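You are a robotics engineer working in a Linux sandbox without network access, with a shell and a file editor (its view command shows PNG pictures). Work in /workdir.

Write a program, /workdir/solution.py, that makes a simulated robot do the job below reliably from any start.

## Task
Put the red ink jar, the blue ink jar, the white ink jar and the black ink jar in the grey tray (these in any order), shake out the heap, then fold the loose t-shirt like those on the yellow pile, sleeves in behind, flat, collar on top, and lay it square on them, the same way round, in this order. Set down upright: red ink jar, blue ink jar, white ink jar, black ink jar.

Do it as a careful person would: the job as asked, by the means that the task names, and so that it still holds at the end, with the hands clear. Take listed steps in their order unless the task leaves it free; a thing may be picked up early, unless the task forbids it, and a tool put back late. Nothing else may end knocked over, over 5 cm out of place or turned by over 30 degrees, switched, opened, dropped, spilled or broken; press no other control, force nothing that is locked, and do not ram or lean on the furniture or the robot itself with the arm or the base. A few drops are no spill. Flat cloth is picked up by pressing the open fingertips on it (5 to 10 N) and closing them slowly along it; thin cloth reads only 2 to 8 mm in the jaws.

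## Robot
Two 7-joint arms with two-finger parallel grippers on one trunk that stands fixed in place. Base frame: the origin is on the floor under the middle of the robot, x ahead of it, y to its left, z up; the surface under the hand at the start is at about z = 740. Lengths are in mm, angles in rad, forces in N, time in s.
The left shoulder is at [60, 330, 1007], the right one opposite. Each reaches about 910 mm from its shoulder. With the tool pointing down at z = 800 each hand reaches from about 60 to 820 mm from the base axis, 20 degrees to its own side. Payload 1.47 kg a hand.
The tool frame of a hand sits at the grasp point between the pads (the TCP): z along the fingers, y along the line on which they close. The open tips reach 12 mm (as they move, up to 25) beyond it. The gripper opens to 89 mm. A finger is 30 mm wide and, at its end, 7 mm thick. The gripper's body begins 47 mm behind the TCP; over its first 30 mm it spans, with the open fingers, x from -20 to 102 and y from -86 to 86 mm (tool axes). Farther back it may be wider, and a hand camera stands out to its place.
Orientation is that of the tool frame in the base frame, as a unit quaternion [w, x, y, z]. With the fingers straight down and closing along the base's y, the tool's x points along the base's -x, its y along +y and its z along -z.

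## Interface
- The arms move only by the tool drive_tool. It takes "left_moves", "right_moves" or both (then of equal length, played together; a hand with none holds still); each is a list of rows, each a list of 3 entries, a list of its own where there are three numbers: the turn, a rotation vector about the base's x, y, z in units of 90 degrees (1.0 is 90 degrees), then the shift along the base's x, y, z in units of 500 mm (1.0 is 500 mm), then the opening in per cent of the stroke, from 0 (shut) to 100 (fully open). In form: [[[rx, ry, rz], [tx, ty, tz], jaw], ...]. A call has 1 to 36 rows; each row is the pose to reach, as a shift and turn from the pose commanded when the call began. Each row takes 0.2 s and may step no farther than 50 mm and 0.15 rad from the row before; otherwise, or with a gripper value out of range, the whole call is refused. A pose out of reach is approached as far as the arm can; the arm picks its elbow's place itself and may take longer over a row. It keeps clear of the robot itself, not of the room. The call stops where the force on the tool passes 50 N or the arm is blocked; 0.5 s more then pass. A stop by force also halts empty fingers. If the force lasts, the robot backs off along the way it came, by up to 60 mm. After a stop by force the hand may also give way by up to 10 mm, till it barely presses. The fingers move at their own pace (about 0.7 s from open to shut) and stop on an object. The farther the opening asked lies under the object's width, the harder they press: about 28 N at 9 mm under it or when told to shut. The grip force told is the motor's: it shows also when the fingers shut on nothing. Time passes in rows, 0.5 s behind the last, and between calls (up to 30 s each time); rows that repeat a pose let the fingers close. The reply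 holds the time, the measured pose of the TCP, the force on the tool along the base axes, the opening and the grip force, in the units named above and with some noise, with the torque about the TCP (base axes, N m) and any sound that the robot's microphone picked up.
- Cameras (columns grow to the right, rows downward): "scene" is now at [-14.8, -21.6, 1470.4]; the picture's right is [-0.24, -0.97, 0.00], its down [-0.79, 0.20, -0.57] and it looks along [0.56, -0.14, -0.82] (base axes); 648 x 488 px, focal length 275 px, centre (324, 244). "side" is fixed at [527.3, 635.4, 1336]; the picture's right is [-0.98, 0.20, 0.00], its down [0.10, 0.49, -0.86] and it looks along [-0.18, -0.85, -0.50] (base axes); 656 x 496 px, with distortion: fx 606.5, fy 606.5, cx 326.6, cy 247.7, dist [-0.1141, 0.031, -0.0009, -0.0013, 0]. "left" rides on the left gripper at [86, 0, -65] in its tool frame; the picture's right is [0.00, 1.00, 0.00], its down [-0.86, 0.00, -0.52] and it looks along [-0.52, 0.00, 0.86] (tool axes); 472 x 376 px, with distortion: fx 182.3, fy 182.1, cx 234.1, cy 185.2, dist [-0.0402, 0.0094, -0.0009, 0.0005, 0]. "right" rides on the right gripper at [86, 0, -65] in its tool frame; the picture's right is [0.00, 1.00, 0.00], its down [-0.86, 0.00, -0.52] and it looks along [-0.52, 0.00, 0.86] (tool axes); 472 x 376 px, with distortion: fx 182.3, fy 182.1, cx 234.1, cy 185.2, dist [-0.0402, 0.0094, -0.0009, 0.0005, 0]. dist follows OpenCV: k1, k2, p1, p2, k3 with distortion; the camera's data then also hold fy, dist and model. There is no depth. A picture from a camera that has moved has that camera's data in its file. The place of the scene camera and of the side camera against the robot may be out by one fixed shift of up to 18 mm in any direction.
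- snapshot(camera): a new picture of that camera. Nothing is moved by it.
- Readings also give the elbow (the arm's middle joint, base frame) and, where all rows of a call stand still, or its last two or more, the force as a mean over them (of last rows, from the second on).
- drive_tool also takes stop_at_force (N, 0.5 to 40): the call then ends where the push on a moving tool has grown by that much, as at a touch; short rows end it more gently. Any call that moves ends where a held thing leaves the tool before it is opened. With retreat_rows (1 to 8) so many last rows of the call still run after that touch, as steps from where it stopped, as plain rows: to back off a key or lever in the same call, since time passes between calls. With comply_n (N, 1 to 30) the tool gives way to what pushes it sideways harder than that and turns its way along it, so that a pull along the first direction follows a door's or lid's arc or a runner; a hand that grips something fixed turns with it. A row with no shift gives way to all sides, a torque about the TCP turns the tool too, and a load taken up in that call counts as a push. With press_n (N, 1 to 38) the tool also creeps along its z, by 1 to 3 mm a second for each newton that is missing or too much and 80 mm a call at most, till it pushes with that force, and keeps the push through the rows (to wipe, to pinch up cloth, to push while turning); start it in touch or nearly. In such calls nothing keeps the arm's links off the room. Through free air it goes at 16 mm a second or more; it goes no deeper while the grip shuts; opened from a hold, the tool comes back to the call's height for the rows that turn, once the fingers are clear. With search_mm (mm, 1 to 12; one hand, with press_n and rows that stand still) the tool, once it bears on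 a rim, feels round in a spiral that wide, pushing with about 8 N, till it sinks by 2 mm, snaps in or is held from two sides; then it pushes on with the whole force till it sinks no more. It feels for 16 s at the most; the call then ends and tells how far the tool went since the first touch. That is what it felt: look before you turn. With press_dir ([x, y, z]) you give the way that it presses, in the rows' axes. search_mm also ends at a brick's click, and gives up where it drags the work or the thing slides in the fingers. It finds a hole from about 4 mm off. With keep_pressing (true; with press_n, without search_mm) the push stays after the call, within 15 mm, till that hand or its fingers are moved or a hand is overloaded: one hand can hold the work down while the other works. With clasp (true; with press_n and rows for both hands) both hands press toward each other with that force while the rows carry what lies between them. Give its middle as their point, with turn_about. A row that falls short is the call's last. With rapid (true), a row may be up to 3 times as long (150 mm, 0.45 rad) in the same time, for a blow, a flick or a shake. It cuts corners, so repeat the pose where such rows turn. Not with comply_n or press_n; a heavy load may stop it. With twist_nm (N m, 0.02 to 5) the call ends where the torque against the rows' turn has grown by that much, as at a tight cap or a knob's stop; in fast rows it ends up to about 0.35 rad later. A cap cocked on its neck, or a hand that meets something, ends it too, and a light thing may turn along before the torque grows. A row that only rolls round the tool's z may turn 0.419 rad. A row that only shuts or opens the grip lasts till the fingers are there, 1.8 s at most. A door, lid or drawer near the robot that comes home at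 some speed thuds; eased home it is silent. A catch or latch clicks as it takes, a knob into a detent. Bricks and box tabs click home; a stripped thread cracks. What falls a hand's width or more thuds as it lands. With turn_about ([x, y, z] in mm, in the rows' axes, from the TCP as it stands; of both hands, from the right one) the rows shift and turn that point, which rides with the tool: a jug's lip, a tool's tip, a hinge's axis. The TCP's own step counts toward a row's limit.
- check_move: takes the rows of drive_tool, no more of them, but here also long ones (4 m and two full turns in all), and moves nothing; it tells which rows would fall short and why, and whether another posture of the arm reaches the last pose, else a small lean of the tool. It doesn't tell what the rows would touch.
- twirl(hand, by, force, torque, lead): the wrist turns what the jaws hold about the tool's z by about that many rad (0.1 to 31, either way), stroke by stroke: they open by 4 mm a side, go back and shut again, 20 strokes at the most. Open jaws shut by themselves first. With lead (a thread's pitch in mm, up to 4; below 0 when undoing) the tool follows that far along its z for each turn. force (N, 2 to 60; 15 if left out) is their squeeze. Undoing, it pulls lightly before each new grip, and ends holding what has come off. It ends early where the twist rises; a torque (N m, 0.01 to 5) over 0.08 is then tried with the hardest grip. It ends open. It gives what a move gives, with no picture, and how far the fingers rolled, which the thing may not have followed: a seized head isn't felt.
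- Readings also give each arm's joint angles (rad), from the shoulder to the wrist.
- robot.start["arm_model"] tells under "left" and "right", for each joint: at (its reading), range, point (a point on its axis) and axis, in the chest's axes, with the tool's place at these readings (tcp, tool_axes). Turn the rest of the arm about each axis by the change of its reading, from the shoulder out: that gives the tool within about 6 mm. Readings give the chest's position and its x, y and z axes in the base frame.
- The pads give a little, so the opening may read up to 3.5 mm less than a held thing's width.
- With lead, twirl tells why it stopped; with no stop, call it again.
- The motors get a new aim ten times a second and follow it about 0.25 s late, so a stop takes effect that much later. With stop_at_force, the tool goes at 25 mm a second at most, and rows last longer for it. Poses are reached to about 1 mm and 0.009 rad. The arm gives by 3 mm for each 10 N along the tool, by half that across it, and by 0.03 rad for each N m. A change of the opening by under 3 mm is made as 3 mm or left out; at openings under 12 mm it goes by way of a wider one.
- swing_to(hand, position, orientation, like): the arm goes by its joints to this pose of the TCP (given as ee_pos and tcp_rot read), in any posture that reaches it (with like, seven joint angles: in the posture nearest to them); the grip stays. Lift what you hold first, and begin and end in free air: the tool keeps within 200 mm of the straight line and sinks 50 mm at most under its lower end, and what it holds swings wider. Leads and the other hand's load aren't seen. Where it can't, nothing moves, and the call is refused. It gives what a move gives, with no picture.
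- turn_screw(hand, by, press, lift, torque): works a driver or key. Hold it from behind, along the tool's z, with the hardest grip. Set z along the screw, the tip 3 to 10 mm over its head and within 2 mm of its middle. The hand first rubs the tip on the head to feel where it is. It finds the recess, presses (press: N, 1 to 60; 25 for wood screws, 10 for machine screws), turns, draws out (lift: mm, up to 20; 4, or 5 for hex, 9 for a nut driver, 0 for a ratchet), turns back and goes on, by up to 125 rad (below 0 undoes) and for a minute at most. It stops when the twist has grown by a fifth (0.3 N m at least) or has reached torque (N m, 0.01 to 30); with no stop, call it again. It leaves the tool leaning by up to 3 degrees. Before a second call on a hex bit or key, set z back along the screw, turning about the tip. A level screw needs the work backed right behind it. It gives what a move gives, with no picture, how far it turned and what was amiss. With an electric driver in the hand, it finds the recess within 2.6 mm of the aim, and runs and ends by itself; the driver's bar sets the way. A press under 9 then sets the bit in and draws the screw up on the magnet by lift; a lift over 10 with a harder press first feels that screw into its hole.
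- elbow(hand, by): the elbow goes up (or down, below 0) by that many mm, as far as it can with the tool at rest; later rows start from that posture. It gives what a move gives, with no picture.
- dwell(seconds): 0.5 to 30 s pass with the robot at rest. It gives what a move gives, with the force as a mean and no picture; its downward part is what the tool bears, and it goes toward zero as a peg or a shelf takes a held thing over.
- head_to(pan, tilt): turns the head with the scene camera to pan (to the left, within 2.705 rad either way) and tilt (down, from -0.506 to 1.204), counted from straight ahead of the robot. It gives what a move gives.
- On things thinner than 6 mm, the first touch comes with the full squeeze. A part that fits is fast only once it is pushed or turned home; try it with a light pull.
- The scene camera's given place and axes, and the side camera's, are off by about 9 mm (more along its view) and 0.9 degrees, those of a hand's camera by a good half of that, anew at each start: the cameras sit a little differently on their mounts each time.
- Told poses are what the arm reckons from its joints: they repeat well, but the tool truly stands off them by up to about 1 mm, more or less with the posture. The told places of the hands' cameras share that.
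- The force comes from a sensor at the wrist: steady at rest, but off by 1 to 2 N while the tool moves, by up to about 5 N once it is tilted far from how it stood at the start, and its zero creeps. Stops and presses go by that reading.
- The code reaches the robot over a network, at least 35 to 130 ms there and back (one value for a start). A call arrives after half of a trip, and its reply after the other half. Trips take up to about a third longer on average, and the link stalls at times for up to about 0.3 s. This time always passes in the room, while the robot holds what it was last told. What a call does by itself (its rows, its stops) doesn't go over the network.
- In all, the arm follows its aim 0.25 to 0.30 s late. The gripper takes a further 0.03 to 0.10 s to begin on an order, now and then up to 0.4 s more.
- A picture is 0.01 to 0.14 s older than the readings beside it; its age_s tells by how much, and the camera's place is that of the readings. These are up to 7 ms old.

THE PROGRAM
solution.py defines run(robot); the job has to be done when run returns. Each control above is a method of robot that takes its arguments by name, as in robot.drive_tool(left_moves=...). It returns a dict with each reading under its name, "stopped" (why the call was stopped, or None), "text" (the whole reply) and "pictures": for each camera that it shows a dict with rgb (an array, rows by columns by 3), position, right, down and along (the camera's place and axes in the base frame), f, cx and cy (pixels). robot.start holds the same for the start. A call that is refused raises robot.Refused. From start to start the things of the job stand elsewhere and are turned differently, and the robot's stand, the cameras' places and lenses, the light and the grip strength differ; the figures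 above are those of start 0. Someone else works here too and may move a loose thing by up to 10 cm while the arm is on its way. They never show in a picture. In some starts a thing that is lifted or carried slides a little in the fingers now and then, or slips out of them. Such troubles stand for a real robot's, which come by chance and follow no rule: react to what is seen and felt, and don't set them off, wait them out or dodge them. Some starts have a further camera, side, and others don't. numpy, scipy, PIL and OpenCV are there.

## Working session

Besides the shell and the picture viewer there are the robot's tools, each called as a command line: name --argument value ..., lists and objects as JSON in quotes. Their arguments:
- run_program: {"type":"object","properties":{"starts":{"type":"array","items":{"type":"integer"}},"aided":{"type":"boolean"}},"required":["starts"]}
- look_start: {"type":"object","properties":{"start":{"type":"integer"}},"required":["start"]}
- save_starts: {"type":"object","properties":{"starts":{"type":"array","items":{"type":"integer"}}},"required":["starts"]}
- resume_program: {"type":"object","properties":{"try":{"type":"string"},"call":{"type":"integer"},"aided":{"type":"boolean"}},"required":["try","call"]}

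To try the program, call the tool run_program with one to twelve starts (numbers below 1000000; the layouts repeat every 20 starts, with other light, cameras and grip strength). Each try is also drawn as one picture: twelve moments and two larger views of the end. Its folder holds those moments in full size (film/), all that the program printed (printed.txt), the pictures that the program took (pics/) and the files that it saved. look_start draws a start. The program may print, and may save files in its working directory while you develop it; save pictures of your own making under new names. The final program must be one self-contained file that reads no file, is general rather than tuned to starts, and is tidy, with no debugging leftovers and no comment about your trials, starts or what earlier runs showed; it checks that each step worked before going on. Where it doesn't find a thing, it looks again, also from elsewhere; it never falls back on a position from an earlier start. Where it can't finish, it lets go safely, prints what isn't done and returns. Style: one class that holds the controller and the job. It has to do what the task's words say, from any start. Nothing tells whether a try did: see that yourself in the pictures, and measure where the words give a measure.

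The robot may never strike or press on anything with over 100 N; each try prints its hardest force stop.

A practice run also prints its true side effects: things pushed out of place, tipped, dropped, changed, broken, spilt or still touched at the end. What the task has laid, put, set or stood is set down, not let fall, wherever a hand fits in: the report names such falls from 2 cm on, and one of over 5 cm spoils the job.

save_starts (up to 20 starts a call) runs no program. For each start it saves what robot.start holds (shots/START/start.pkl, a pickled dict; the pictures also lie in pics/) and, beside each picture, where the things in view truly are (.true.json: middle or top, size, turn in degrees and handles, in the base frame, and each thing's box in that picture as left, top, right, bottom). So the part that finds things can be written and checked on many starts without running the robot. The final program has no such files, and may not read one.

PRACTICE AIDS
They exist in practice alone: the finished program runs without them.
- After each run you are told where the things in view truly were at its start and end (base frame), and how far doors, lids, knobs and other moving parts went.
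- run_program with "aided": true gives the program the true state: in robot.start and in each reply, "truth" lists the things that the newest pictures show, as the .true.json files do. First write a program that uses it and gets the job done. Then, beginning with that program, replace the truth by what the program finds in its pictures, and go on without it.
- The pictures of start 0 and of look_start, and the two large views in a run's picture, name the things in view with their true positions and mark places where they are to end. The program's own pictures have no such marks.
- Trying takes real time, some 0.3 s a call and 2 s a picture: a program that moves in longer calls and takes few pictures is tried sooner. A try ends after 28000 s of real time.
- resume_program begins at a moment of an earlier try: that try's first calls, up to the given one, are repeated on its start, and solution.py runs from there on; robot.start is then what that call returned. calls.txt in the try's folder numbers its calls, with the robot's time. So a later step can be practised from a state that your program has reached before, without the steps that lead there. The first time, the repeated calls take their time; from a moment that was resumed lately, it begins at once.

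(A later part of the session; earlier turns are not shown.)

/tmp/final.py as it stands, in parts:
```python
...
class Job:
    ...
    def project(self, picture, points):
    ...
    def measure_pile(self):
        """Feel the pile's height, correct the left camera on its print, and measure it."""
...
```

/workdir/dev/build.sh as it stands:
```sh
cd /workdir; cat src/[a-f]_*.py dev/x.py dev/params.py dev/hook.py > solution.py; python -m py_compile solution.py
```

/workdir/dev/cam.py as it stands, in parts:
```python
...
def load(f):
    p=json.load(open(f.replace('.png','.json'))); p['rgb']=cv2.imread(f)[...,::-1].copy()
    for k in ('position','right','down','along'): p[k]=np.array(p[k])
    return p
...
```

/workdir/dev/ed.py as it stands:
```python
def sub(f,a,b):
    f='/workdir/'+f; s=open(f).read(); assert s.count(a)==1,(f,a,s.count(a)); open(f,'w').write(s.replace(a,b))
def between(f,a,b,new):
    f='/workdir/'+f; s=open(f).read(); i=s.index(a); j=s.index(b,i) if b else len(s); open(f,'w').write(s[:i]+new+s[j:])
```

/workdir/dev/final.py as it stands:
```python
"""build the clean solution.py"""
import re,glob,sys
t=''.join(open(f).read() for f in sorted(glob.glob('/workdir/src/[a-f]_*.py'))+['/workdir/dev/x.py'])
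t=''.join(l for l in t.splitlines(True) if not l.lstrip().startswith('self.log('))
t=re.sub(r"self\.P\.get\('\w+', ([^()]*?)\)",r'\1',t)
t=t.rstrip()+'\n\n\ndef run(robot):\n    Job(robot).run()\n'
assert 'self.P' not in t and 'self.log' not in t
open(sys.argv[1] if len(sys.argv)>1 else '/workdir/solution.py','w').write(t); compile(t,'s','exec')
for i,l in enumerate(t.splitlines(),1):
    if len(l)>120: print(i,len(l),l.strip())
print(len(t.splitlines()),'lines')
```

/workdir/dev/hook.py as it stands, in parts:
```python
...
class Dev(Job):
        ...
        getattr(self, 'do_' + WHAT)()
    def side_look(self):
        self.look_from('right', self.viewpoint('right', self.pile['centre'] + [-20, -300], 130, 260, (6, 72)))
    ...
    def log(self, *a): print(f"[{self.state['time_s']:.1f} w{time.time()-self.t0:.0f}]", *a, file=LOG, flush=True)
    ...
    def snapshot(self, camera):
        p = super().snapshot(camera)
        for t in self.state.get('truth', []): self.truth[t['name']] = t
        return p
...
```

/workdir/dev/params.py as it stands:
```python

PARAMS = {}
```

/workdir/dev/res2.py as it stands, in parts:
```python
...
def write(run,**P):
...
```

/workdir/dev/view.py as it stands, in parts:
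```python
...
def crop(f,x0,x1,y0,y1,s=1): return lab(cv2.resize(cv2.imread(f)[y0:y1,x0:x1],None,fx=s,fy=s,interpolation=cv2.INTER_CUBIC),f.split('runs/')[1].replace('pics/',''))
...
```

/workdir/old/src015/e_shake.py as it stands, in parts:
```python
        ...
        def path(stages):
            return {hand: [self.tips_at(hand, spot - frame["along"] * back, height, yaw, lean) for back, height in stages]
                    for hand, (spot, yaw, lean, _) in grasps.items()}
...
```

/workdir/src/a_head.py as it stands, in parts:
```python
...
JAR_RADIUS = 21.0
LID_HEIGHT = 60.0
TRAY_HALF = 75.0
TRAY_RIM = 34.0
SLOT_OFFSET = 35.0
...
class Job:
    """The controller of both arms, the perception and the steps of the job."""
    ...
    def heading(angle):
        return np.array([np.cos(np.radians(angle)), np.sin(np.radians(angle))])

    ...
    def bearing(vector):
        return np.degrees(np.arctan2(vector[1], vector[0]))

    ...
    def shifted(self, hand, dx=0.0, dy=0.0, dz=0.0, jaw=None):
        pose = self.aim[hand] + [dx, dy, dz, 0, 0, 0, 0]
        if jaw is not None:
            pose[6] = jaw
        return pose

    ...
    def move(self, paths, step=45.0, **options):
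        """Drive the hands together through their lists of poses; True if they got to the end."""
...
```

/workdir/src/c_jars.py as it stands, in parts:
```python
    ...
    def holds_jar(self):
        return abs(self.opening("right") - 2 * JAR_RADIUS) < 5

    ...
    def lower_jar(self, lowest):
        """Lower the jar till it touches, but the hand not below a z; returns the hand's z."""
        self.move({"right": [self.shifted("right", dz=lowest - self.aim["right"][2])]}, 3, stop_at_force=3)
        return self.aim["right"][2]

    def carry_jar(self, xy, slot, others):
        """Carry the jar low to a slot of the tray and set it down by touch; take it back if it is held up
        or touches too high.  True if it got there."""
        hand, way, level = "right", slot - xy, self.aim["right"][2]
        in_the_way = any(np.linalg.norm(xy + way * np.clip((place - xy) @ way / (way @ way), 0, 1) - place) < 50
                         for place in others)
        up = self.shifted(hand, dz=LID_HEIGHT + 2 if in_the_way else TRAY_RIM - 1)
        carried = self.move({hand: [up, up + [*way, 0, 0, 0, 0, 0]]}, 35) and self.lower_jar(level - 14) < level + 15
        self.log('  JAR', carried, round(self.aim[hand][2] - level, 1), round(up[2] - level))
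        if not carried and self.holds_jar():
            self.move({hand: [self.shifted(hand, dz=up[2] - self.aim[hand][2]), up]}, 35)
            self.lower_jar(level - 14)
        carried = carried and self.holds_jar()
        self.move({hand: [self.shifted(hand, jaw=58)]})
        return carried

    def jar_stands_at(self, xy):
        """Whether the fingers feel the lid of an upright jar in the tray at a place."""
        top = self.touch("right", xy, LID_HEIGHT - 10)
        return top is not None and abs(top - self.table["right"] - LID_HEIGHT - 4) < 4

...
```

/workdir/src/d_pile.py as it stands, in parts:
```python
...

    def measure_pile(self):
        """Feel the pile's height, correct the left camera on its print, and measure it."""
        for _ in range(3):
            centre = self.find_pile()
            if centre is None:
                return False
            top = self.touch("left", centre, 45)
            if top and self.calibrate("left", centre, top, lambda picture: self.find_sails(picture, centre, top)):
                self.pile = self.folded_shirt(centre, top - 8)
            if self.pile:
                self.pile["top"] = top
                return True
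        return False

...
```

```bash
cd /workdir; for d in runs/028_*; do echo $d $(cat $d/printed.txt | head -3); done; sh dev/build.sh; python dev/fin.py 028; python dev/final.py; md5sum solution.py; ls runs/028_start137/pics | grep png | tr '\n' ' '; ls runs/028_start137/film
```

```text
runs/028_start132
runs/028_start133
runs/028_start134
runs/028_start135
runs/028_start136
runs/028_start137
runs/028_start138
runs/028_start139
runs/028_start140
runs/028_start141
runs/028_start144
runs/028_start146
028_start132 pile [185. 222.] after [202. 227.] shift [ 2. -3.] turn 1.3 out 11.8
028_start133 pile [183. 221.] after [195. 228.] shift [ 3. -3.] turn 2.7 out 8.9
028_start134 pile [181. 218.] after [189. 227.] shift [ 4. -1.] turn -0.8 out 7.2
028_start135 pile [189. 226.] after [195. 230.] shift [-1.  1.] turn 1.8 out 4.0
028_start136 pile [181. 217.] after [195. 223.] shift [-1. -8.] turn -0.4 out 10.4
028_start137 pile [184. 220.] after [201. 228.] shift [-4. -5.] turn -2.1 out 14.4
028_start138 pile [181. 218.] after [194. 220.] shift [ 0. -4.] turn -1.2 out 7.9
028_start139 pile [182. 218.] after [189. 223.] shift [ 2. -2.] turn -3.1 out 7.4
028_start140 pile [183. 219.] after [181. 224.] shift [3. 2.] turn 4.4 out 4.9
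028_start141 pile [183. 219.] after [192. 222.] shift [1. 8.] turn 1.6 out 7.0
028_start144 pile [180. 217.] after [179. 224.] shift [ 7. -4.] turn 2.3 out 10.6
028_start146 pile [181. 219.] after [192. 225.] shift [ 2. -6.] turn 2.4 out 10.5
1313 lines
3158acaab09bfd7927eae0fd996cbec8  solution.py
000_left.png 000_right.png 000_scene.png 000_side.png 006_left.png 026_right.png 030_right.png 033_right.png 037_right.png 040_right.png 044_right.png 047_right.png 051_right.png 071_right.png 074_right.png 089_right.png 093_right.png 096_right.png 100_right.png 119_right.png 123_right.png 141_right.png 144_right.png 148_right.png 166_right.png 171_left.png 181_left.png 184_left.png 187_left.png 190_left.png 194_left.png 197_left.png 200_left.png 206_scene.png 208_scene.png 215_left.png 227_left.png 243_left.png 260_left.png 270_left.png 273_left.png 286_left.png 289_left.png 292_left.png 296_left.png 00_0s.png
01_26s.png
02_50s.png
03_68s.png
04_90s.png
05_117s.png
06_149s.png
07_187s.png
08_233s.png
09_259s.png
10_322s.png
11_387s.png
```

View /workdir/runs/028_start137/film.png

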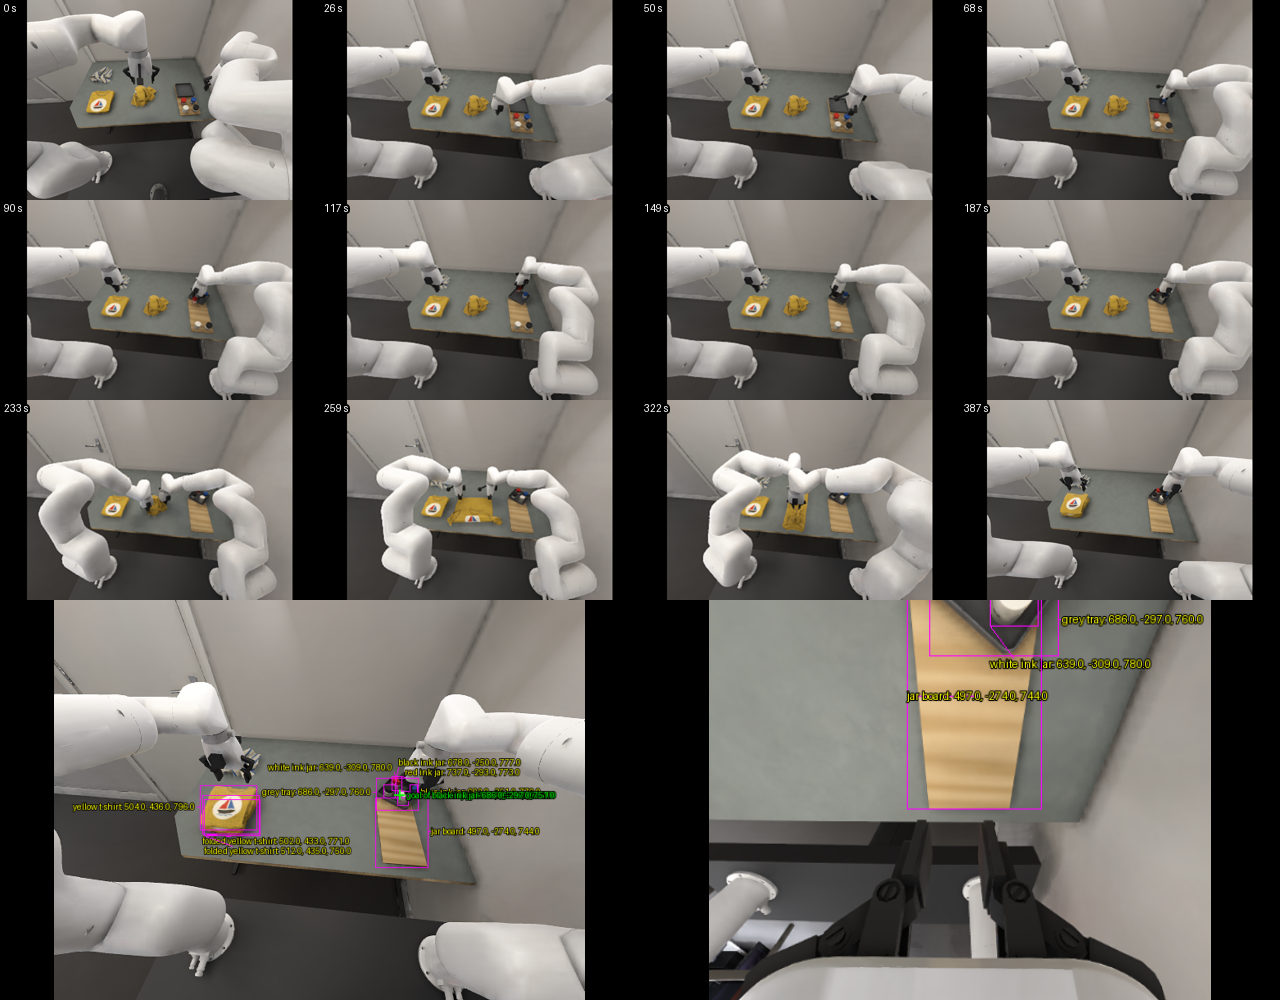

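```bash
cd /workdir; cp /tmp/a.png /tmp/fin028.png; sed -n 36,95p runs/028_start137/calls.txt | tr '\n' ';'; python - <<'EOF'
from PIL import Image, ImageDraw
d='/workdir/runs/028_start137/'
n=['047','051','071','074','089','093','096','100','119']
W=Image.new('RGB',(472*3,376*3))
for i,k in enumerate(n):
    im=Image.open(d+f'pics/{k}_right.png').convert('RGB'); ImageDraw.Draw(im).text((5,5),k,fill='yellow'); W.paste(im,(i%3*472,i//3*376))
W.save('/tmp/b.png')
EOF
```

```text
36 51.0 s snapshot;37 53.5 s swing_to;38 54.5 s drive_tool;39 54.5 s snapshot;40 57.1 s swing_to;41 58.1 s drive_tool;42 58.1 s snapshot;43 59.4 s drive_tool;44 61.3 s drive_tool;45 62.5 s drive_tool;46 64.3 s drive_tool;47 67.2 s drive_tool;48 68.2 s drive_tool;49 69.0 s drive_tool;50 70.5 s swing_to;51 71.5 s drive_tool;52 72.5 s drive_tool;53 74.2 s drive_tool;54 75.1 s drive_tool;55 76.1 s drive_tool;56 77.8 s swing_to;57 79.3 s drive_tool;58 79.4 s snapshot;59 82.0 s swing_to;60 83.0 s drive_tool;61 83.1 s snapshot;62 84.4 s drive_tool;63 86.4 s drive_tool;64 88.1 s drive_tool;65 90.0 s drive_tool;66 91.9 s drive_tool;67 93.7 s drive_tool;68 95.6 s drive_tool;69 96.5 s drive_tool;70 97.3 s drive_tool;71 99.0 s swing_to;72 100.4 s drive_tool;73 100.5 s snapshot;74 102.4 s swing_to;75 103.4 s drive_tool;76 103.4 s snapshot;77 105.7 s swing_to;78 106.7 s drive_tool;79 106.7 s snapshot;80 109.0 s swing_to;81 110.0 s drive_tool;82 110.1 s snapshot;83 111.4 s drive_tool;84 113.4 s drive_tool;85 114.6 s drive_tool;86 117.2 s drive_tool;87 120.5 s drive_tool;88 121.5 s drive_tool;89 122.3 s drive_tool;90 123.4 s swing_to;91 124.5 s drive_tool;92 125.5 s drive_tool;93 127.9 s drive_tool;94 129.5 s drive_tool;95 131.1 s drive_tool;
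```

View /tmp/b.png

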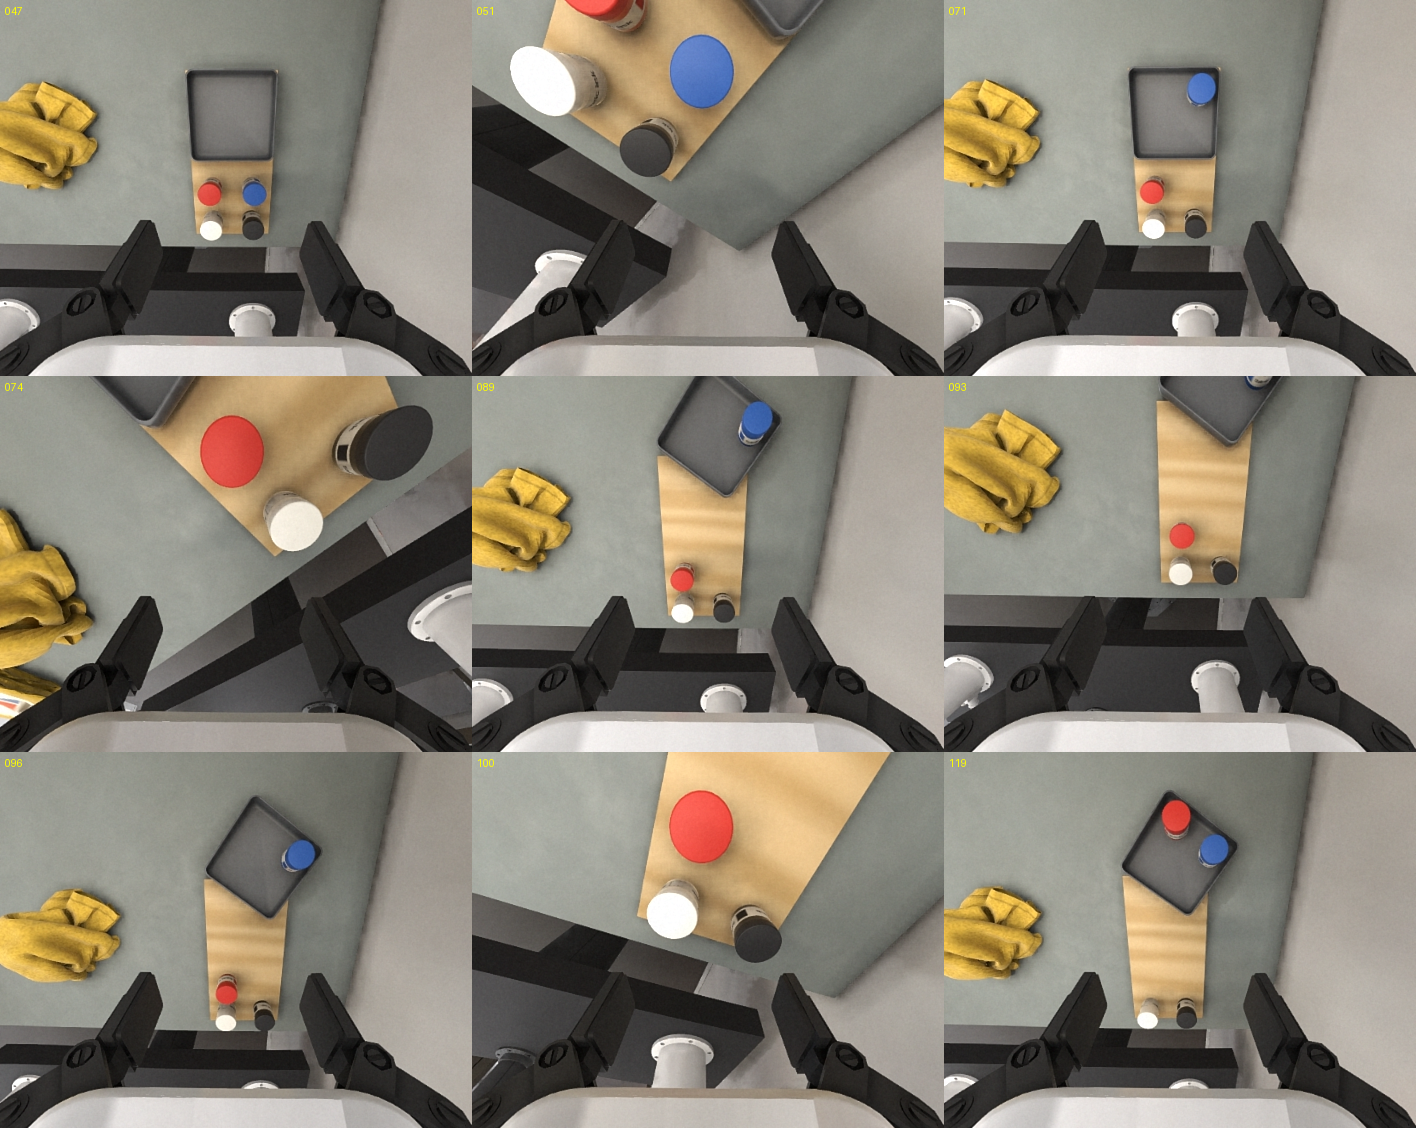

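View /tmp/fin028.png

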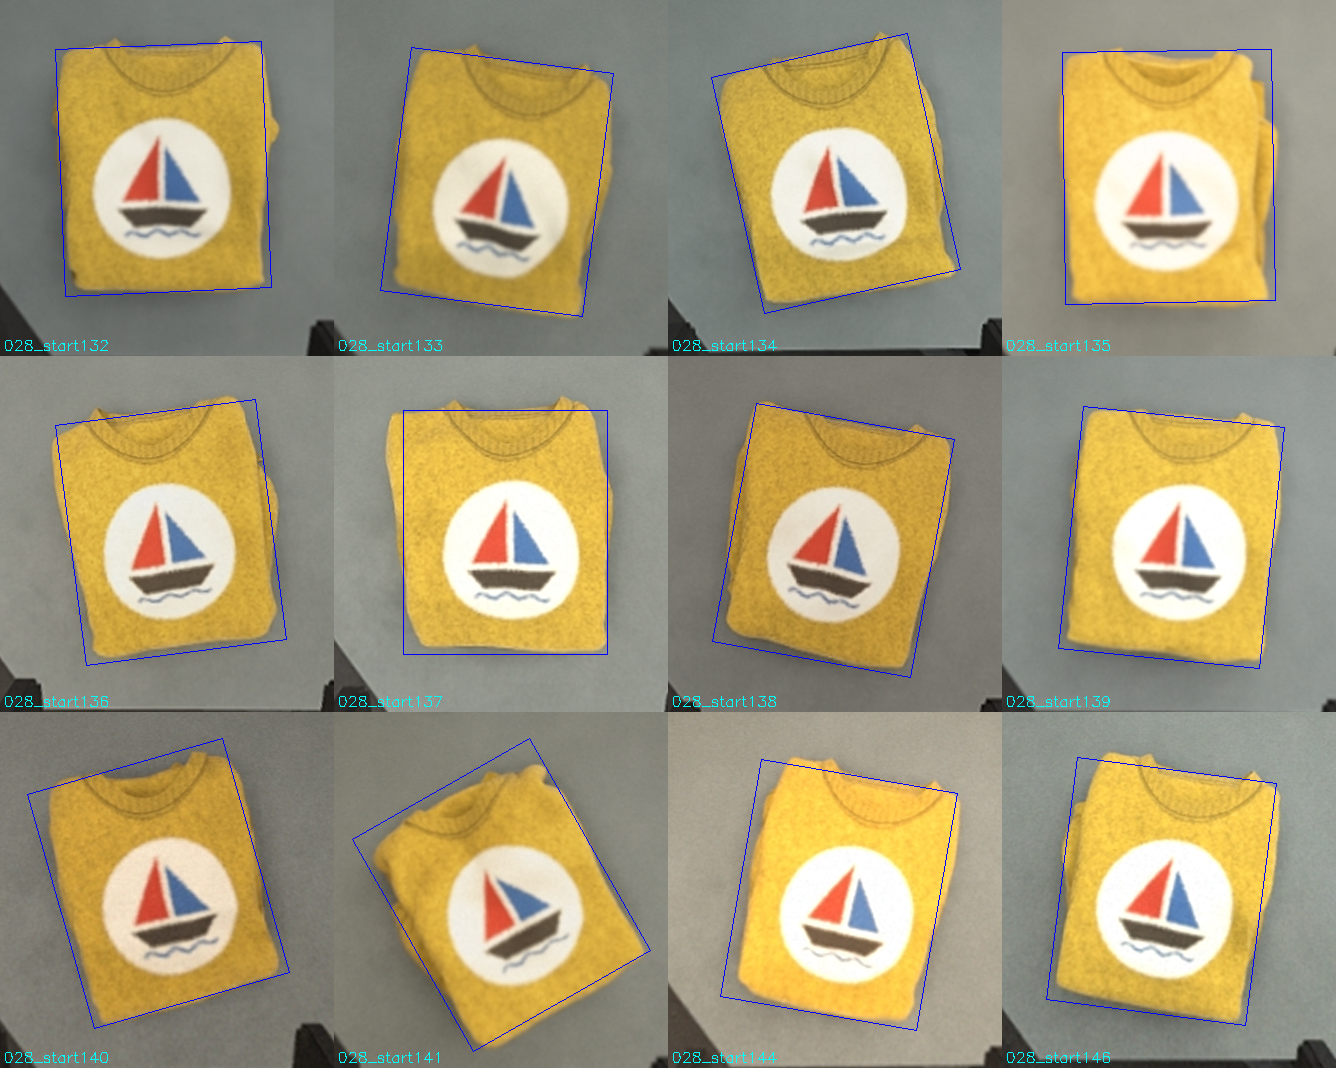

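```bash
cd /workdir; cat > solution.py <<'EOF'
import numpy as np
def run(robot):
    s = robot.start
    print(s['time_s'], s['right_ee_pos'], s['right_opening'], s['right_grip_force'], s['right_ft_force'], s['right_ft_torque'])
    print(s.get('text', '')[:1500])
    for cam in ('right', 'side', 'scene'):
        r = robot.snapshot(camera=cam)
        for t in r.get('truth', []):
            if 'red' in t['name'] or 'grey tray' in t['name']: print(cam, {k: v for k, v in t.items() if k != 'box'})
EOF
```

```text
(no output)
```

resume_program --try "028_start137" --call 65 --aided true

```text
start 137: the program ran to its end; ended at 90 s after 3 calls; force stops 0; side effects: ink jar red is still touched; picture: runs/029_start137/film.png
truly, at the start (base frame, mm): red ink jar middle [447.0, -234.0, 774.0], turned -180.0 degrees; jar tray top [577.0, -273.0, 753.0], turned -90.0 degrees; blue ink jar middle [448.0, -314.0, 774.0], turned -140.0 degrees; white ink jar middle [375.0, -235.0, 774.0], turned -100.0 degrees; black ink jar middle [376.0, -315.0, 774.0], turned -60.0 degrees; yellow t-shirt middle [539.0, 93.0, 772.0], its own corners (two of the hem, then the upper outer ends) [[460.0, 89.0, 741.0], [532.0, 97.0, 741.0], [588.0, -5.0, 741.0], [484.0, 170.0, 741.0]], the middle of its top edge [623.0, 71.0, 745.0], 21% lying open; jar board middle [497.0, -274.0, 744.0], turned -90.0 degrees; grey tray middle [577.0, -273.0, 761.0], turned -90.0 degrees
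truly, at the end (base frame, mm): red ink jar middle [609.0, -242.0, 789.0], turned -180.0 degrees; jar tray top [685.0, -297.0, 751.0], turned -124.0 degrees; blue ink jar middle [692.0, -351.0, 776.0], turned -174.0 degrees; white ink jar middle [375.0, -235.0, 774.0], turned -100.0 degrees; black ink jar middle [376.0, -315.0, 774.0], turned -60.0 degrees; yellow t-shirt middle [539.0, 93.0, 772.0], its own corners (two of the hem, then the upper outer ends) [[460.0, 89.0, 741.0], [532.0, 97.0, 741.0], [588.0, -5.0, 741.0], [484.0, 170.0, 741.0]], the middle of its top edge [623.0, 71.0, 745.0], 21% lying open; grey tray middle [685.0, -297.0, 760.0], turned -124.0 degrees; jar board middle [497.0, -274.0, 744.0], turned -90.0 degrees; folded yellow t-shirt middle [504.0, 434.0, 771.0], turned -90.0 degrees; folded yellow t-shirt middle [514.0, 437.0, 750.0], turned -92.0 degrees
90.0 [611.6, -241.8, 828.6] 41.0 27.9 [-0.4, 0.3, -0.7] [-0.03, -0.03, -0.01]
time_s: 90.0
left_ee_pos: [470.3, 340.9, 998.8]
left_tcp_rot: [-0.001, 1.0, 0.001, -0.001]
left_ft_force: [0.1, 0.0, -0.4]
left_ft_torque: [0.0, 0.02, 0.0]
left_opening: 0.0
left_grip_force: 21.9
left_joint angles: [-0.026, -0.216, 0.0, 2.178, -0.002, 1.182, -0.023]
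left_elbow: [47.9, 330.0, 1304.0]
right_ee_pos: [611.6, -241.8, 828.6]
right_tcp_rot: [0.0, 0.924, -0.382, 0.001]
right_ft_force: [-0.4, 0.3, -0.7]
right_ft_torque: [-0.03, -0.03, -0.01]
right_opening: 41.0
right_grip_force: 27.9
right_joint angles: [-0.031, 0.464, 0.213, 1.848, -0.127, 0.841, 1.028]
right_elbow: [237.0, -324.9, 1246.1]
right joints allow a turn about the tool's z of: [2.618, -4.538]
chest position: [0.1, -0.1, 1006.9]
chest axes: [[1.0, 0.0001, 0.0], [-0.0001, 1.0, 0.0], [0.0, 0.0, 1.0]]
head pan, tilt: [0.099, 0.852]
right {'name': 'red ink jar', 'centre': [609.0, -242.0, 789.0], 'size': [42.0, 42.0, 51.0], 'yaw': -180.0, 'tilt': 5, 'foot_top_z': [761.0, 817.0]}
right {'name': 'grey tray', 'centre': [685.0, -297.0, 760.0], 'size': [150.0, 150.0, 25.0], 'yaw': -124.0, 'tilt': 4, 'foot_top_z': [740.0, 779.0]}
side {'name': 'red ink jar', 'centre': [609.0, -242.0, 789.0], 'size': [42.0, 42.0, 51.0], 'yaw': -180.0, 'tilt': 5, 'foot_top_z': [761.0, 817.0]}
side {'name': 'grey tray', 'centre': [685.0, -297.0, 760.0], 'size': [150.0, 150.0, 25.0], 'yaw': -124.0, 'tilt': 4, 'foot_top_z': [740.0, 779.0]}
scene {'name': 'red ink jar', 'centre': [609.0, -242.0, 789.0], 'size': [42.0, 42.0, 51.0], 'yaw': -180.0, 'tilt': 5, 'foot_top_z': [761.0, 817.0]}
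scene {'name': 'grey tray', 'centre': [685.0, -297.0, 760.0], 'size': [150.0, 150.0, 25.0], 'yaw': -124.0, 'tilt': 4, 'foot_top_z': [740.0, 779.0]}
```

```bash
cd /workdir; cp old/final_028.py /tmp/keep.py; cat runs/029_start137/printed.txt; ls runs/029_start137/pics
```

```text
90.0 [611.6, -241.8, 828.6] 41.0 27.9 [-0.4, 0.3, -0.7] [-0.03, -0.03, -0.01]
time_s: 90.0
left_ee_pos: [470.3, 340.9, 998.8]
left_tcp_rot: [-0.001, 1.0, 0.001, -0.001]
left_ft_force: [0.1, 0.0, -0.4]
left_ft_torque: [0.0, 0.02, 0.0]
left_opening: 0.0
left_grip_force: 21.9
left_joint angles: [-0.026, -0.216, 0.0, 2.178, -0.002, 1.182, -0.023]
left_elbow: [47.9, 330.0, 1304.0]
right_ee_pos: [611.6, -241.8, 828.6]
right_tcp_rot: [0.0, 0.924, -0.382, 0.001]
right_ft_force: [-0.4, 0.3, -0.7]
right_ft_torque: [-0.03, -0.03, -0.01]
right_opening: 41.0
right_grip_force: 27.9
right_joint angles: [-0.031, 0.464, 0.213, 1.848, -0.127, 0.841, 1.028]
right_elbow: [237.0, -324.9, 1246.1]
right joints allow a turn about the tool's z of: [2.618, -4.538]
chest position: [0.1, -0.1, 1006.9]
chest axes: [[1.0, 0.0001, 0.0], [-0.0001, 1.0, 0.0], [0.0, 0.0, 1.0]]
head pan, tilt: [0.099, 0.852]
right {'name': 'red ink jar', 'centre': [609.0, -242.0, 789.0], 'size': [42.0, 42.0, 51.0], 'yaw': -180.0, 'tilt': 5, 'foot_top_z': [761.0, 817.0]}
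right {'name': 'grey tray', 'centre': [685.0, -297.0, 760.0], 'size': [150.0, 150.0, 25.0], 'yaw': -124.0, 'tilt': 4, 'foot_top_z': [740.0, 779.0]}
side {'name': 'red ink jar', 'centre': [609.0, -242.0, 789.0], 'size': [42.0, 42.0, 51.0], 'yaw': -180.0, 'tilt': 5, 'foot_top_z': [761.0, 817.0]}
side {'name': 'grey tray', 'centre': [685.0, -297.0, 760.0], 'size': [150.0, 150.0, 25.0], 'yaw': -124.0, 'tilt': 4, 'foot_top_z': [740.0, 779.0]}
scene {'name': 'red ink jar', 'centre': [609.0, -242.0, 789.0], 'size': [42.0, 42.0, 51.0], 'yaw': -180.0, 'tilt': 5, 'foot_top_z': [761.0, 817.0]}
scene {'name': 'grey tray', 'centre': [685.0, -297.0, 760.0], 'size': [150.0, 150.0, 25.0], 'yaw': -124.0, 'tilt': 4, 'foot_top_z': [740.0, 779.0]}
082_right.json
082_right.png
083_side.json
083_side.png
084_scene.json
084_scene.png
```

```bash
cd /workdir; cp old/final_028.py solution.py; grep -H " JAR " runs/*/log.txt | awk '{print $(NF-2), int($(NF-1)/3)*3, $NF}' | sort | uniq -c; grep -H " JAR " runs/*/log.txt | awk '$(NF-2)!="True" || $(NF-1)>8 || $(NF-1)<-3' | head -20; cat runs/029_start137/pics/082_right.json | head -c 900; python - <<'EOF'
from PIL import Image
im=Image.open('/workdir/runs/029_start137/pics/082_right.png').crop((86,100,386,376)).resize((900,828),Image.LANCZOS); im.save('/tmp/b.png')
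EOF
```

```text
      1 False 30 33
     43 True 3 33
      3 True 3 62
      2 True 6 33
runs/022_start82/log.txt:[154.6 w284]   JAR False 32.8 33
{"position": [673.4, -304.4, 894.9], "right": [-0.7068, -0.7074, -0.0014], "down": [-0.607, 0.6053, 0.515], "along": [-0.3634, 0.3648, -0.8572], "f": 182.3, "cx": 234.1, "cy": 185.2, "fy": 182.1, "dist": [-0.0402, 0.0094, -0.0009, 0.0005, 0], "model": "radial", "age_s": 0.042}
```

View /tmp/b.png

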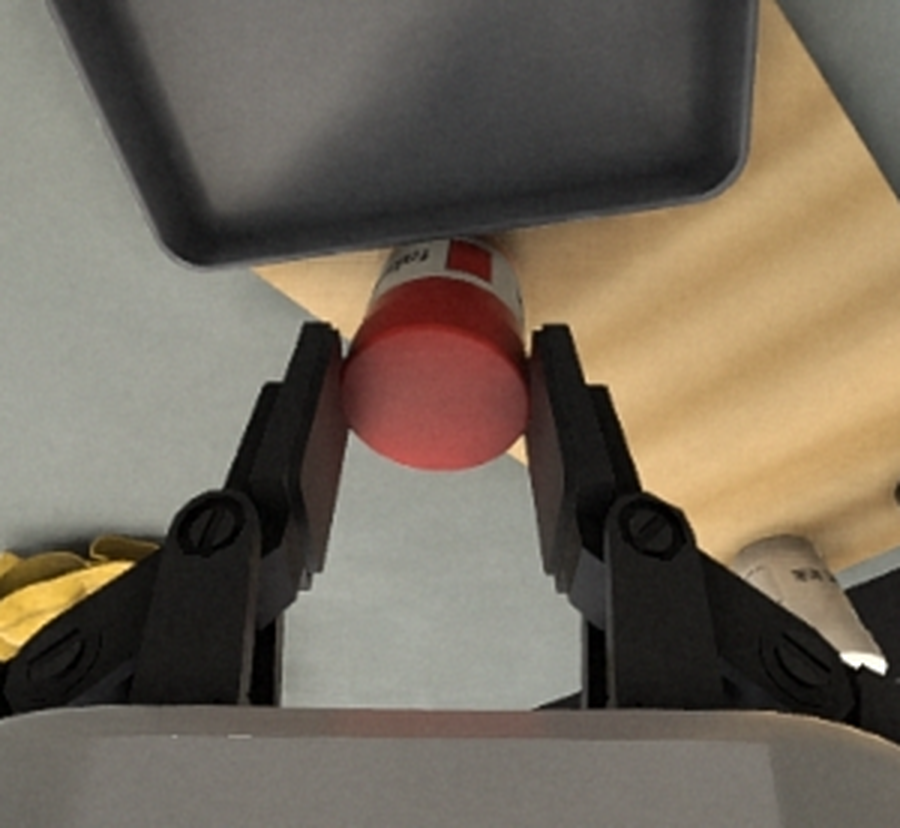

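```bash
cd /workdir; grep -B8 -A14 "JAR False" runs/022_start82/log.txt | cut -c1-260; grep -l "carry_jar\|place_jar\|put_jar" runs/*/log.txt | wc -l; grep -H "carry_jar\|place_jar\|put_jar" runs/*/log.txt | grep -i "left the\|leaves\|slip" | cut -c1-300 | head
```

```text
[144.0 w264]   lids err {'red': [-1.0, 3.0], 'blue': [-1.0, -0.0], 'white': [-4.0, 2.0]}
[144.0 w265]   tray {'centre': [575.3, -267.7], 'angle': 3} ([577.0, -268.0, 761.0], -88.0)
[146.9 w269]     swing ok r [314, -297, 899, 230, 0, 0] 0.5 2.9 [-91, -342, 1263] [0.1, -0.7, 0.0, 2.8, 0.0, 1.0, -0.8] 
[147.9 w273]   lids err {'white': [-1.0, 1.0]}
[149.3 w275]     take_jar<put_jars_in_tray ok | R [373, -233, 828, 230, 0, 0] F[-0.5, 0.3, -0.1] o68.4 g0.1 E[43, -325, 1304]  
[151.3 w278]     take_jar<put_jars_in_tray ok | R [373, -233, 796, 230, 0, 0] F[0.0, 0.0, 0.2] o68.4 g0.2 E[74, -320, 1304]  
[153.1 w281]     take_jar<put_jars_in_tray ok | R [373, -233, 797, 230, 0, 0] F[0.0, -0.1, 0.3] o41.6 g28.4 E[73, -320, 1304]  
[154.6 w284]     carry_jar<put_jars_in_tray SHORT | R [482, -234, 829, 230, 0, 0] F[-0.3, -0.2, 0.2] o0.0 g22.8 E[140, -315, 1293] J[0.1, 0.1, 0.1, 2.4, -0.0, 0.7, -0.6] want [539, -235, 829, 230, 0, 0] stopped in row 5 (right hand): the held thing left the to
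[154.6 w284]   JAR False 32.8 33
[155.8 w285]     carry_jar<put_jars_in_tray ok | R [482, -234, 830, 230, 0, 0] F[-0.3, -0.2, 0.1] o58.3 g0.1 E[140, -315, 1293]  
[158.4 w290]     swing ok r [536, -263, 1015, 180, 14, 0] 1.1 1.8 [63, -328, 1305] [0.1, -0.2, 0.0, 2.2, -0.0, 0.9, 0.2] 
[159.8 w294]   lids err {'red': [-2.0, 3.0], 'blue': [-2.0, -1.0], 'white': [-4.0, 2.0]}
[159.8 w294]   tray {'centre': [574.5, -267.9], 'angle': 3} ([577.0, -268.0, 761.0], -88.0)
[162.4 w298]     swing ok r [349, -304, 899, 230, 0, 0] 0.8 2.6 [-50, -340, 1283] [0.1, -0.6, -0.0, 2.8, 0.0, 0.9, -0.8] 
[163.4 w301]   lids err {'white': [-1.0, 0.0]}
[164.8 w304]     take_jar<put_jars_in_tray ok | R [407, -239, 828, 230, 0, 0] F[-0.3, 0.1, 0.1] o68.4 g0.0 E[75, -322, 1304]  
[166.8 w308]     take_jar<put_jars_in_tray ok | R [407, -240, 796, 230, 0, 0] F[0.5, 0.0, 0.5] o68.0 g0.1 E[103, -318, 1301]  
[168.6 w312]     take_jar<put_jars_in_tray ok | R [408, -240, 797, 230, 0, 0] F[0.3, 0.2, 0.1] o41.1 g27.7 E[102, -318, 1301]  
[170.2 w316]     carry_jar<put_jars_in_tray ok | R [538, -235, 829, 230, 0, 0] F[0.2, 0.1, -0.2] o41.1 g27.5 E[182, -311, 1278]  
[173.3 w322]     lower_jar<carry_jar SHORT | R [539, -235, 801, 230, 0, 0] F[-0.2, 0.1, 0.5] o41.1 g27.8 E[198, -308, 1270] J[0.1, 0.3, 0.1, 2.2, -0.0, 0.7, -0.7] want [538, -235, 782, 230, 0, 0] stopped in row 12 (right hand): the force on the tool changed by
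[173.3 w322]   JAR True 4.1 33
[174.3 w324]     carry_jar<put_jars_in_tray ok | R [537, -235, 801, 230, 0, 0] F[-0.1, 0.3, 0.1] o58.1 g0.1 E[197, -309, 1270]  
[178.5 w331]     swing ok r [538, -235, 899, 180, 0, 0] 0.5 2.6 [149, -313, 1291] [0.2, 0.1, 0.0, 2.1, -0.0, 0.9, 0.2] 
80
runs/012_start9/log.txt:[68.8 w109]     carry_jar<put_jars_in_tray SHORT | R [487, -284, 830, 145, 0, 0] F[-0.6, 0.8, 0.6] o0.0 g17.7 E[143, -361, 1291] J[-0.9, 0.2, 1.0, 2.4, -0.2, 0.7, 0.9] want [560, -279, 810, 145, 0, 0] stopped in row 4 (right hand): the held thing left the tool; the commanded 
runs/022_start82/log.txt:[154.6 w284]     carry_jar<put_jars_in_tray SHORT | R [482, -234, 829, 230, 0, 0] F[-0.3, -0.2, 0.2] o0.0 g22.8 E[140, -315, 1293] J[0.1, 0.1, 0.1, 2.4, -0.0, 0.7, -0.6] want [539, -235, 829, 230, 0, 0] stopped in row 5 (right hand): the held thing left the tool; the command
```

```bash
cd /workdir; python - <<'EOF'
import sys; sys.path.insert(0,'dev')
from ed import sub, between
between('src/c_jars.py','    def carry_jar(','    def jar_stands_at','''    def slide_since(self, gripped, xy):
        """How far the held jar has slid down in the fingers since it was pictured, just gripped, at a place:
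        the shift at which its lid and the side that faces the camera look most as they did then."""
        facing = self.bearing(np.subtract(gripped["position"][:2], xy)) + np.arange(-45, 46, 3)
        rings = [(radius, 0) for radius in np.arange(-12, JAR_RADIUS)] + [(JAR_RADIUS, down) for down in range(42)]
        surface = np.array([[[*(xy + radius * self.heading(angle)), self.table["right"] + LID_HEIGHT - down]
                             for angle in facing] for radius, down in rings])

        def look(picture, slide):
            pixels = self.project(gripped, surface - [0, 0, slide])
            return cv2.remap(np.float32(picture["rgb"]), np.float32(pixels), None, cv2.INTER_LINEAR).ravel()

        then, now = look(gripped, 0), self.snapshot("right")
        self.log('  SLIDE', np.round([np.corrcoef(then, look(now, slide))[0, 1] for slide in (0, 1, 2, 4, 8, 12, 16, 20, 24)], 2).tolist())
        return max(range(28), key=lambda slide: np.corrcoef(then, look(now, slide))[0, 1])

    def carry_jar(self, xy, slot, others):
        """Carry the jar low to a slot of the tray and set it down by touch; take it back if it is held up or
        touches too high.  After each short leg, the hand rises by as much as the jar has slid in the fingers,
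        so that its foot keeps clear of the rim.  True if it got there."""
        hand, way, level = "right", slot - xy, self.aim["right"][2]
        in_the_way = any(np.linalg.norm(xy + way * np.clip((place - xy) @ way / (way @ way), 0, 1) - place) < 50
                         for place in others)
        up = self.shifted(hand, dz=LID_HEIGHT + 2 if in_the_way else TRAY_RIM - 1)
        gripped, slid = self.snapshot(hand), 0

        def go_along(part):
            goal = up + [*(way * part), slid, 0, 0, 0, 0]
            return self.move({hand: [self.shifted(hand, dz=goal[2] - self.aim[hand][2]), goal]}, 35)

        for part in np.linspace(0, 1, 2 + int(np.linalg.norm(way) / JAR_LEG)):
            carried = go_along(part) and self.holds_jar()
            if not carried:
                break
            slid = self.slide_since(gripped, xy)
            self.log('  slid', slid, round(part, 2), [(n[:3], t['centre'], t.get('tilt')) for n, t in self.truth.items() if 'ink jar' in n and t['centre'][2] > 781])
        carried = carried and self.lower_jar(level - 14) < level + slid + 15
        self.log('  JAR', carried, round(self.aim[hand][2] - level, 1), round(up[2] - level))
        if not carried and self.holds_jar():
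            go_along(0)
            self.lower_jar(level - 14)
        carried = carried and self.holds_jar()
        self.move({hand: [self.shifted(hand, jaw=58)]})
        return carried

''')
sub('src/a_head.py',"LID_HEIGHT = 60.0\n","LID_HEIGHT = 60.0\nJAR_LEG = 25.0\n")
sub('dev/hook.py',"    def side_look(self):","""    def measure_pile(self):
        return False if self.P.get('jars_only') else super().measure_pile()
    def side_look(self):""")
open('dev/params.py','w').write("\nPARAMS = {'all': {'jars_only': 1}}\n")
EOF
sh dev/build.sh; python - <<'EOF'
import sys,json,numpy as np; sys.path.insert(0,'/workdir'); import os; os.chdir('/tmp')
import solution as S; from PIL import Image
J=S.Job.__new__(S.Job); J.table={'right':773.}; J.log=print
p=json.load(open('/workdir/runs/029_start137/pics/082_right.json')); p['rgb']=np.array(Image.open('/workdir/runs/029_start137/pics/082_right.png').convert('RGB')); p['mount']=np.zeros(6); p['position']=np.array(p['position'])
J.snapshot=lambda c:p
print(J.slide_since(p,np.array([611.6,-241.8])))
EOF
```

```text
  SLIDE [1.0, 0.98, 0.95, 0.89, 0.79, 0.7, 0.63, 0.62, 0.62]
0
```

run_program --starts '[137,82,9,4]' --aided true

```text
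start 137: the program ran to its end; ended at 198 s after 181 calls; force stops 0; side effects: none; picture: runs/030_start137/film.png
truly, at the start (base frame, mm): red ink jar middle [447.0, -234.0, 774.0], turned -180.0 degrees; jar tray top [577.0, -273.0, 753.0], turned -90.0 degrees; blue ink jar middle [448.0, -314.0, 774.0], turned -140.0 degrees; white ink jar middle [375.0, -235.0, 774.0], turned -100.0 degrees; black ink jar middle [376.0, -315.0, 774.0], turned -60.0 degrees; yellow t-shirt middle [539.0, 93.0, 772.0], its own corners (two of the hem, then the upper outer ends) [[460.0, 89.0, 741.0], [532.0, 97.0, 741.0], [588.0, -5.0, 741.0], [484.0, 170.0, 741.0]], the middle of its top edge [623.0, 71.0, 745.0], 21% lying open; jar board middle [497.0, -274.0, 744.0], turned -90.0 degrees; grey tray middle [577.0, -273.0, 761.0], turned -90.0 degrees
truly, at the end (base frame, mm): red ink jar middle [611.0, -241.0, 778.0], turned -179.0 degrees; jar tray top [577.0, -273.0, 753.0], turned -90.0 degrees; blue ink jar middle [615.0, -315.0, 778.0], turned -140.0 degrees; white ink jar middle [543.0, -244.0, 778.0], turned -100.0 degrees; black ink jar middle [542.0, -315.0, 778.0], turned -60.0 degrees; yellow t-shirt middle [539.0, 93.0, 772.0], its own corners (two of the hem, then the upper outer ends) [[460.0, 89.0, 741.0], [532.0, 97.0, 741.0], [588.0, -5.0, 741.0], [484.0, 170.0, 741.0]], the middle of its top edge [623.0, 71.0, 745.0], 21% lying open; folded yellow t-shirt middle [504.0, 434.0, 771.0], turned -90.0 degrees; jar board middle [497.0, -274.0, 744.0], turned -90.0 degrees; grey tray middle [577.0, -273.0, 761.0], turned -90.0 degrees; folded yellow t-shirt middle [514.0, 437.0, 750.0], turned -92.0 degrees
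Not done: shake out the heap; fold the t-shirt; lay it square on the pile

start 82: the program ran to its end; ended at 203 s after 181 calls; force stops 0; side effects: none; picture: runs/030_start82/film.png
truly, at the start (base frame, mm): red ink jar middle [446.0, -232.0, 774.0], turned -178.0 degrees; jar tray top [577.0, -268.0, 753.0], turned -88.0 degrees; blue ink jar middle [448.0, -311.0, 774.0], turned -138.0 degrees; white ink jar middle [374.0, -234.0, 774.0], turned -98.0 degrees; black ink jar middle [376.0, -314.0, 774.0], turned -58.0 degrees; yellow t-shirt middle [539.0, 93.0, 772.0], its own corners (two of the hem, then the upper outer ends) [[460.0, 89.0, 741.0], [532.0, 97.0, 741.0], [588.0, -5.0, 741.0], [484.0, 170.0, 741.0]], the middle of its top edge [623.0, 71.0, 745.0], 21% lying open; jar board middle [497.0, -270.0, 744.0], turned -88.0 degrees; grey tray middle [577.0, -268.0, 761.0], turned -88.0 degrees
truly, at the end (base frame, mm): red ink jar middle [613.0, -232.0, 778.0], turned -179.0 degrees; jar tray top [577.0, -268.0, 753.0], turned -88.0 degrees; blue ink jar middle [614.0, -305.0, 778.0], turned -138.0 degrees; white ink jar middle [541.0, -235.0, 778.0], turned -98.0 degrees; black ink jar middle [543.0, -302.0, 778.0], turned -58.0 degrees; yellow t-shirt middle [539.0, 93.0, 772.0], its own corners (two of the hem, then the upper outer ends) [[460.0, 89.0, 741.0], [532.0, 97.0, 741.0], [588.0, -5.0, 741.0], [484.0, 170.0, 741.0]], the middle of its top edge [623.0, 71.0, 745.0], 21% lying open; folded yellow t-shirt middle [511.0, 403.0, 771.0], turned -92.0 degrees; jar board middle [497.0, -270.0, 744.0], turned -88.0 degrees; folded yellow t-shirt middle [521.0, 403.0, 750.0], turned -95.0 degrees; grey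 tray middle [577.0, -268.0, 761.0], turned -88.0 degrees
Not done: shake out the heap; fold the t-shirt; lay it square on the pile

start 9: the program ran to its end; ended at 196 s after 184 calls; force stops 0; side effects: none; picture: runs/030_start9/film.png
truly, at the start (base frame, mm): red ink jar middle [395.0, -291.0, 774.0], turned -174.0 degrees; jar tray top [528.0, -317.0, 753.0], turned -84.0 degrees; blue ink jar middle [403.0, -370.0, 774.0], turned -134.0 degrees; white ink jar middle [323.0, -298.0, 774.0], turned -94.0 degrees; black ink jar middle [332.0, -378.0, 774.0], turned -54.0 degrees; yellow t-shirt middle [483.0, 25.0, 772.0], its own corners (two of the hem, then the upper outer ends) [[562.0, 30.0, 741.0], [490.0, 21.0, 741.0], [434.0, 123.0, 741.0], [538.0, -52.0, 741.0]], the middle of its top edge [399.0, 47.0, 745.0], 20% lying open; jar board middle [449.0, -326.0, 744.0], turned -84.0 degrees; grey tray middle [528.0, -317.0, 761.0], turned -84.0 degrees
truly, at the end (base frame, mm): red ink jar middle [560.0, -280.0, 778.0], turned -174.0 degrees; jar tray top [528.0, -317.0, 753.0], turned -84.0 degrees; blue ink jar middle [567.0, -348.0, 778.0], turned -135.0 degrees; white ink jar middle [490.0, -286.0, 778.0], turned -94.0 degrees; black ink jar middle [496.0, -356.0, 778.0], turned -54.0 degrees; yellow t-shirt middle [483.0, 25.0, 772.0], its own corners (two of the hem, then the upper outer ends) [[562.0, 30.0, 741.0], [490.0, 21.0, 741.0], [434.0, 123.0, 741.0], [538.0, -52.0, 741.0]], the middle of its top edge [399.0, 47.0, 745.0], 20% lying open; folded yellow t-shirt middle [443.0, 375.0, 771.0], turned -87.0 degrees; folded yellow t-shirt middle [455.0, 382.0, 750.0], turned -89.0 degrees; grey tray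 middle [528.0, -317.0, 761.0], turned -84.0 degrees; jar board middle [449.0, -326.0, 744.0], turned -84.0 degrees; striped hand towel middle [773.0, 463.0, 757.0], its own corners [[722.0, 362.0, 743.0], [702.0, 505.0, 741.0], [814.0, 498.0, 791.0], [842.0, 423.0, 741.0]], 36% lying open
Not done: shake out the heap; fold the t-shirt; lay it square on the pile

start 4: the program ran to its end; ended at 191 s after 181 calls; force stops 0; side effects: none; picture: runs/030_start4/film.png
truly, at the start (base frame, mm): red ink jar middle [450.0, -224.0, 774.0], turned -156.0 degrees; jar tray top [585.0, -207.0, 753.0], turned -66.0 degrees; blue ink jar middle [483.0, -297.0, 774.0], turned -116.0 degrees; white ink jar middle [385.0, -254.0, 774.0], turned -76.0 degrees; black ink jar middle [418.0, -327.0, 774.0], turned -36.0 degrees; yellow t-shirt middle [533.0, 75.0, 772.0], its own corners (two of the hem, then the upper outer ends) [[612.0, 80.0, 741.0], [540.0, 71.0, 741.0], [484.0, 173.0, 741.0], [588.0, -2.0, 741.0]], the middle of its top edge [449.0, 97.0, 745.0], 20% lying open; grey tray middle [585.0, -207.0, 761.0], turned -66.0 degrees; jar board middle [512.0, -240.0, 744.0], turned -66.0 degrees
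truly, at the end (base frame, mm): red ink jar middle [602.0, -157.0, 778.0], turned -155.0 degrees; jar tray top [585.0, -207.0, 753.0], turned -66.0 degrees; blue ink jar middle [632.0, -221.0, 778.0], turned -116.0 degrees; white ink jar middle [539.0, -188.0, 778.0], turned -76.0 degrees; black ink jar middle [567.0, -251.0, 778.0], turned -36.0 degrees; yellow t-shirt middle [533.0, 75.0, 772.0], its own corners (two of the hem, then the upper outer ends) [[612.0, 80.0, 741.0], [540.0, 71.0, 741.0], [484.0, 173.0, 741.0], [588.0, -2.0, 741.0]], the middle of its top edge [449.0, 97.0, 745.0], 20% lying open; folded yellow t-shirt middle [494.0, 436.0, 771.0], turned -100.0 degrees; jar board middle [512.0, -240.0, 744.0], turned -66.0 degrees; folded yellow t-shirt middle [504.0, 433.0, 750.0], turned -103.0 degrees; grey tray middle [585.0, -207.0, 761.0], turned -66.0 degrees
Not done: shake out the heap; fold the t-shirt; lay it square on the pile
```

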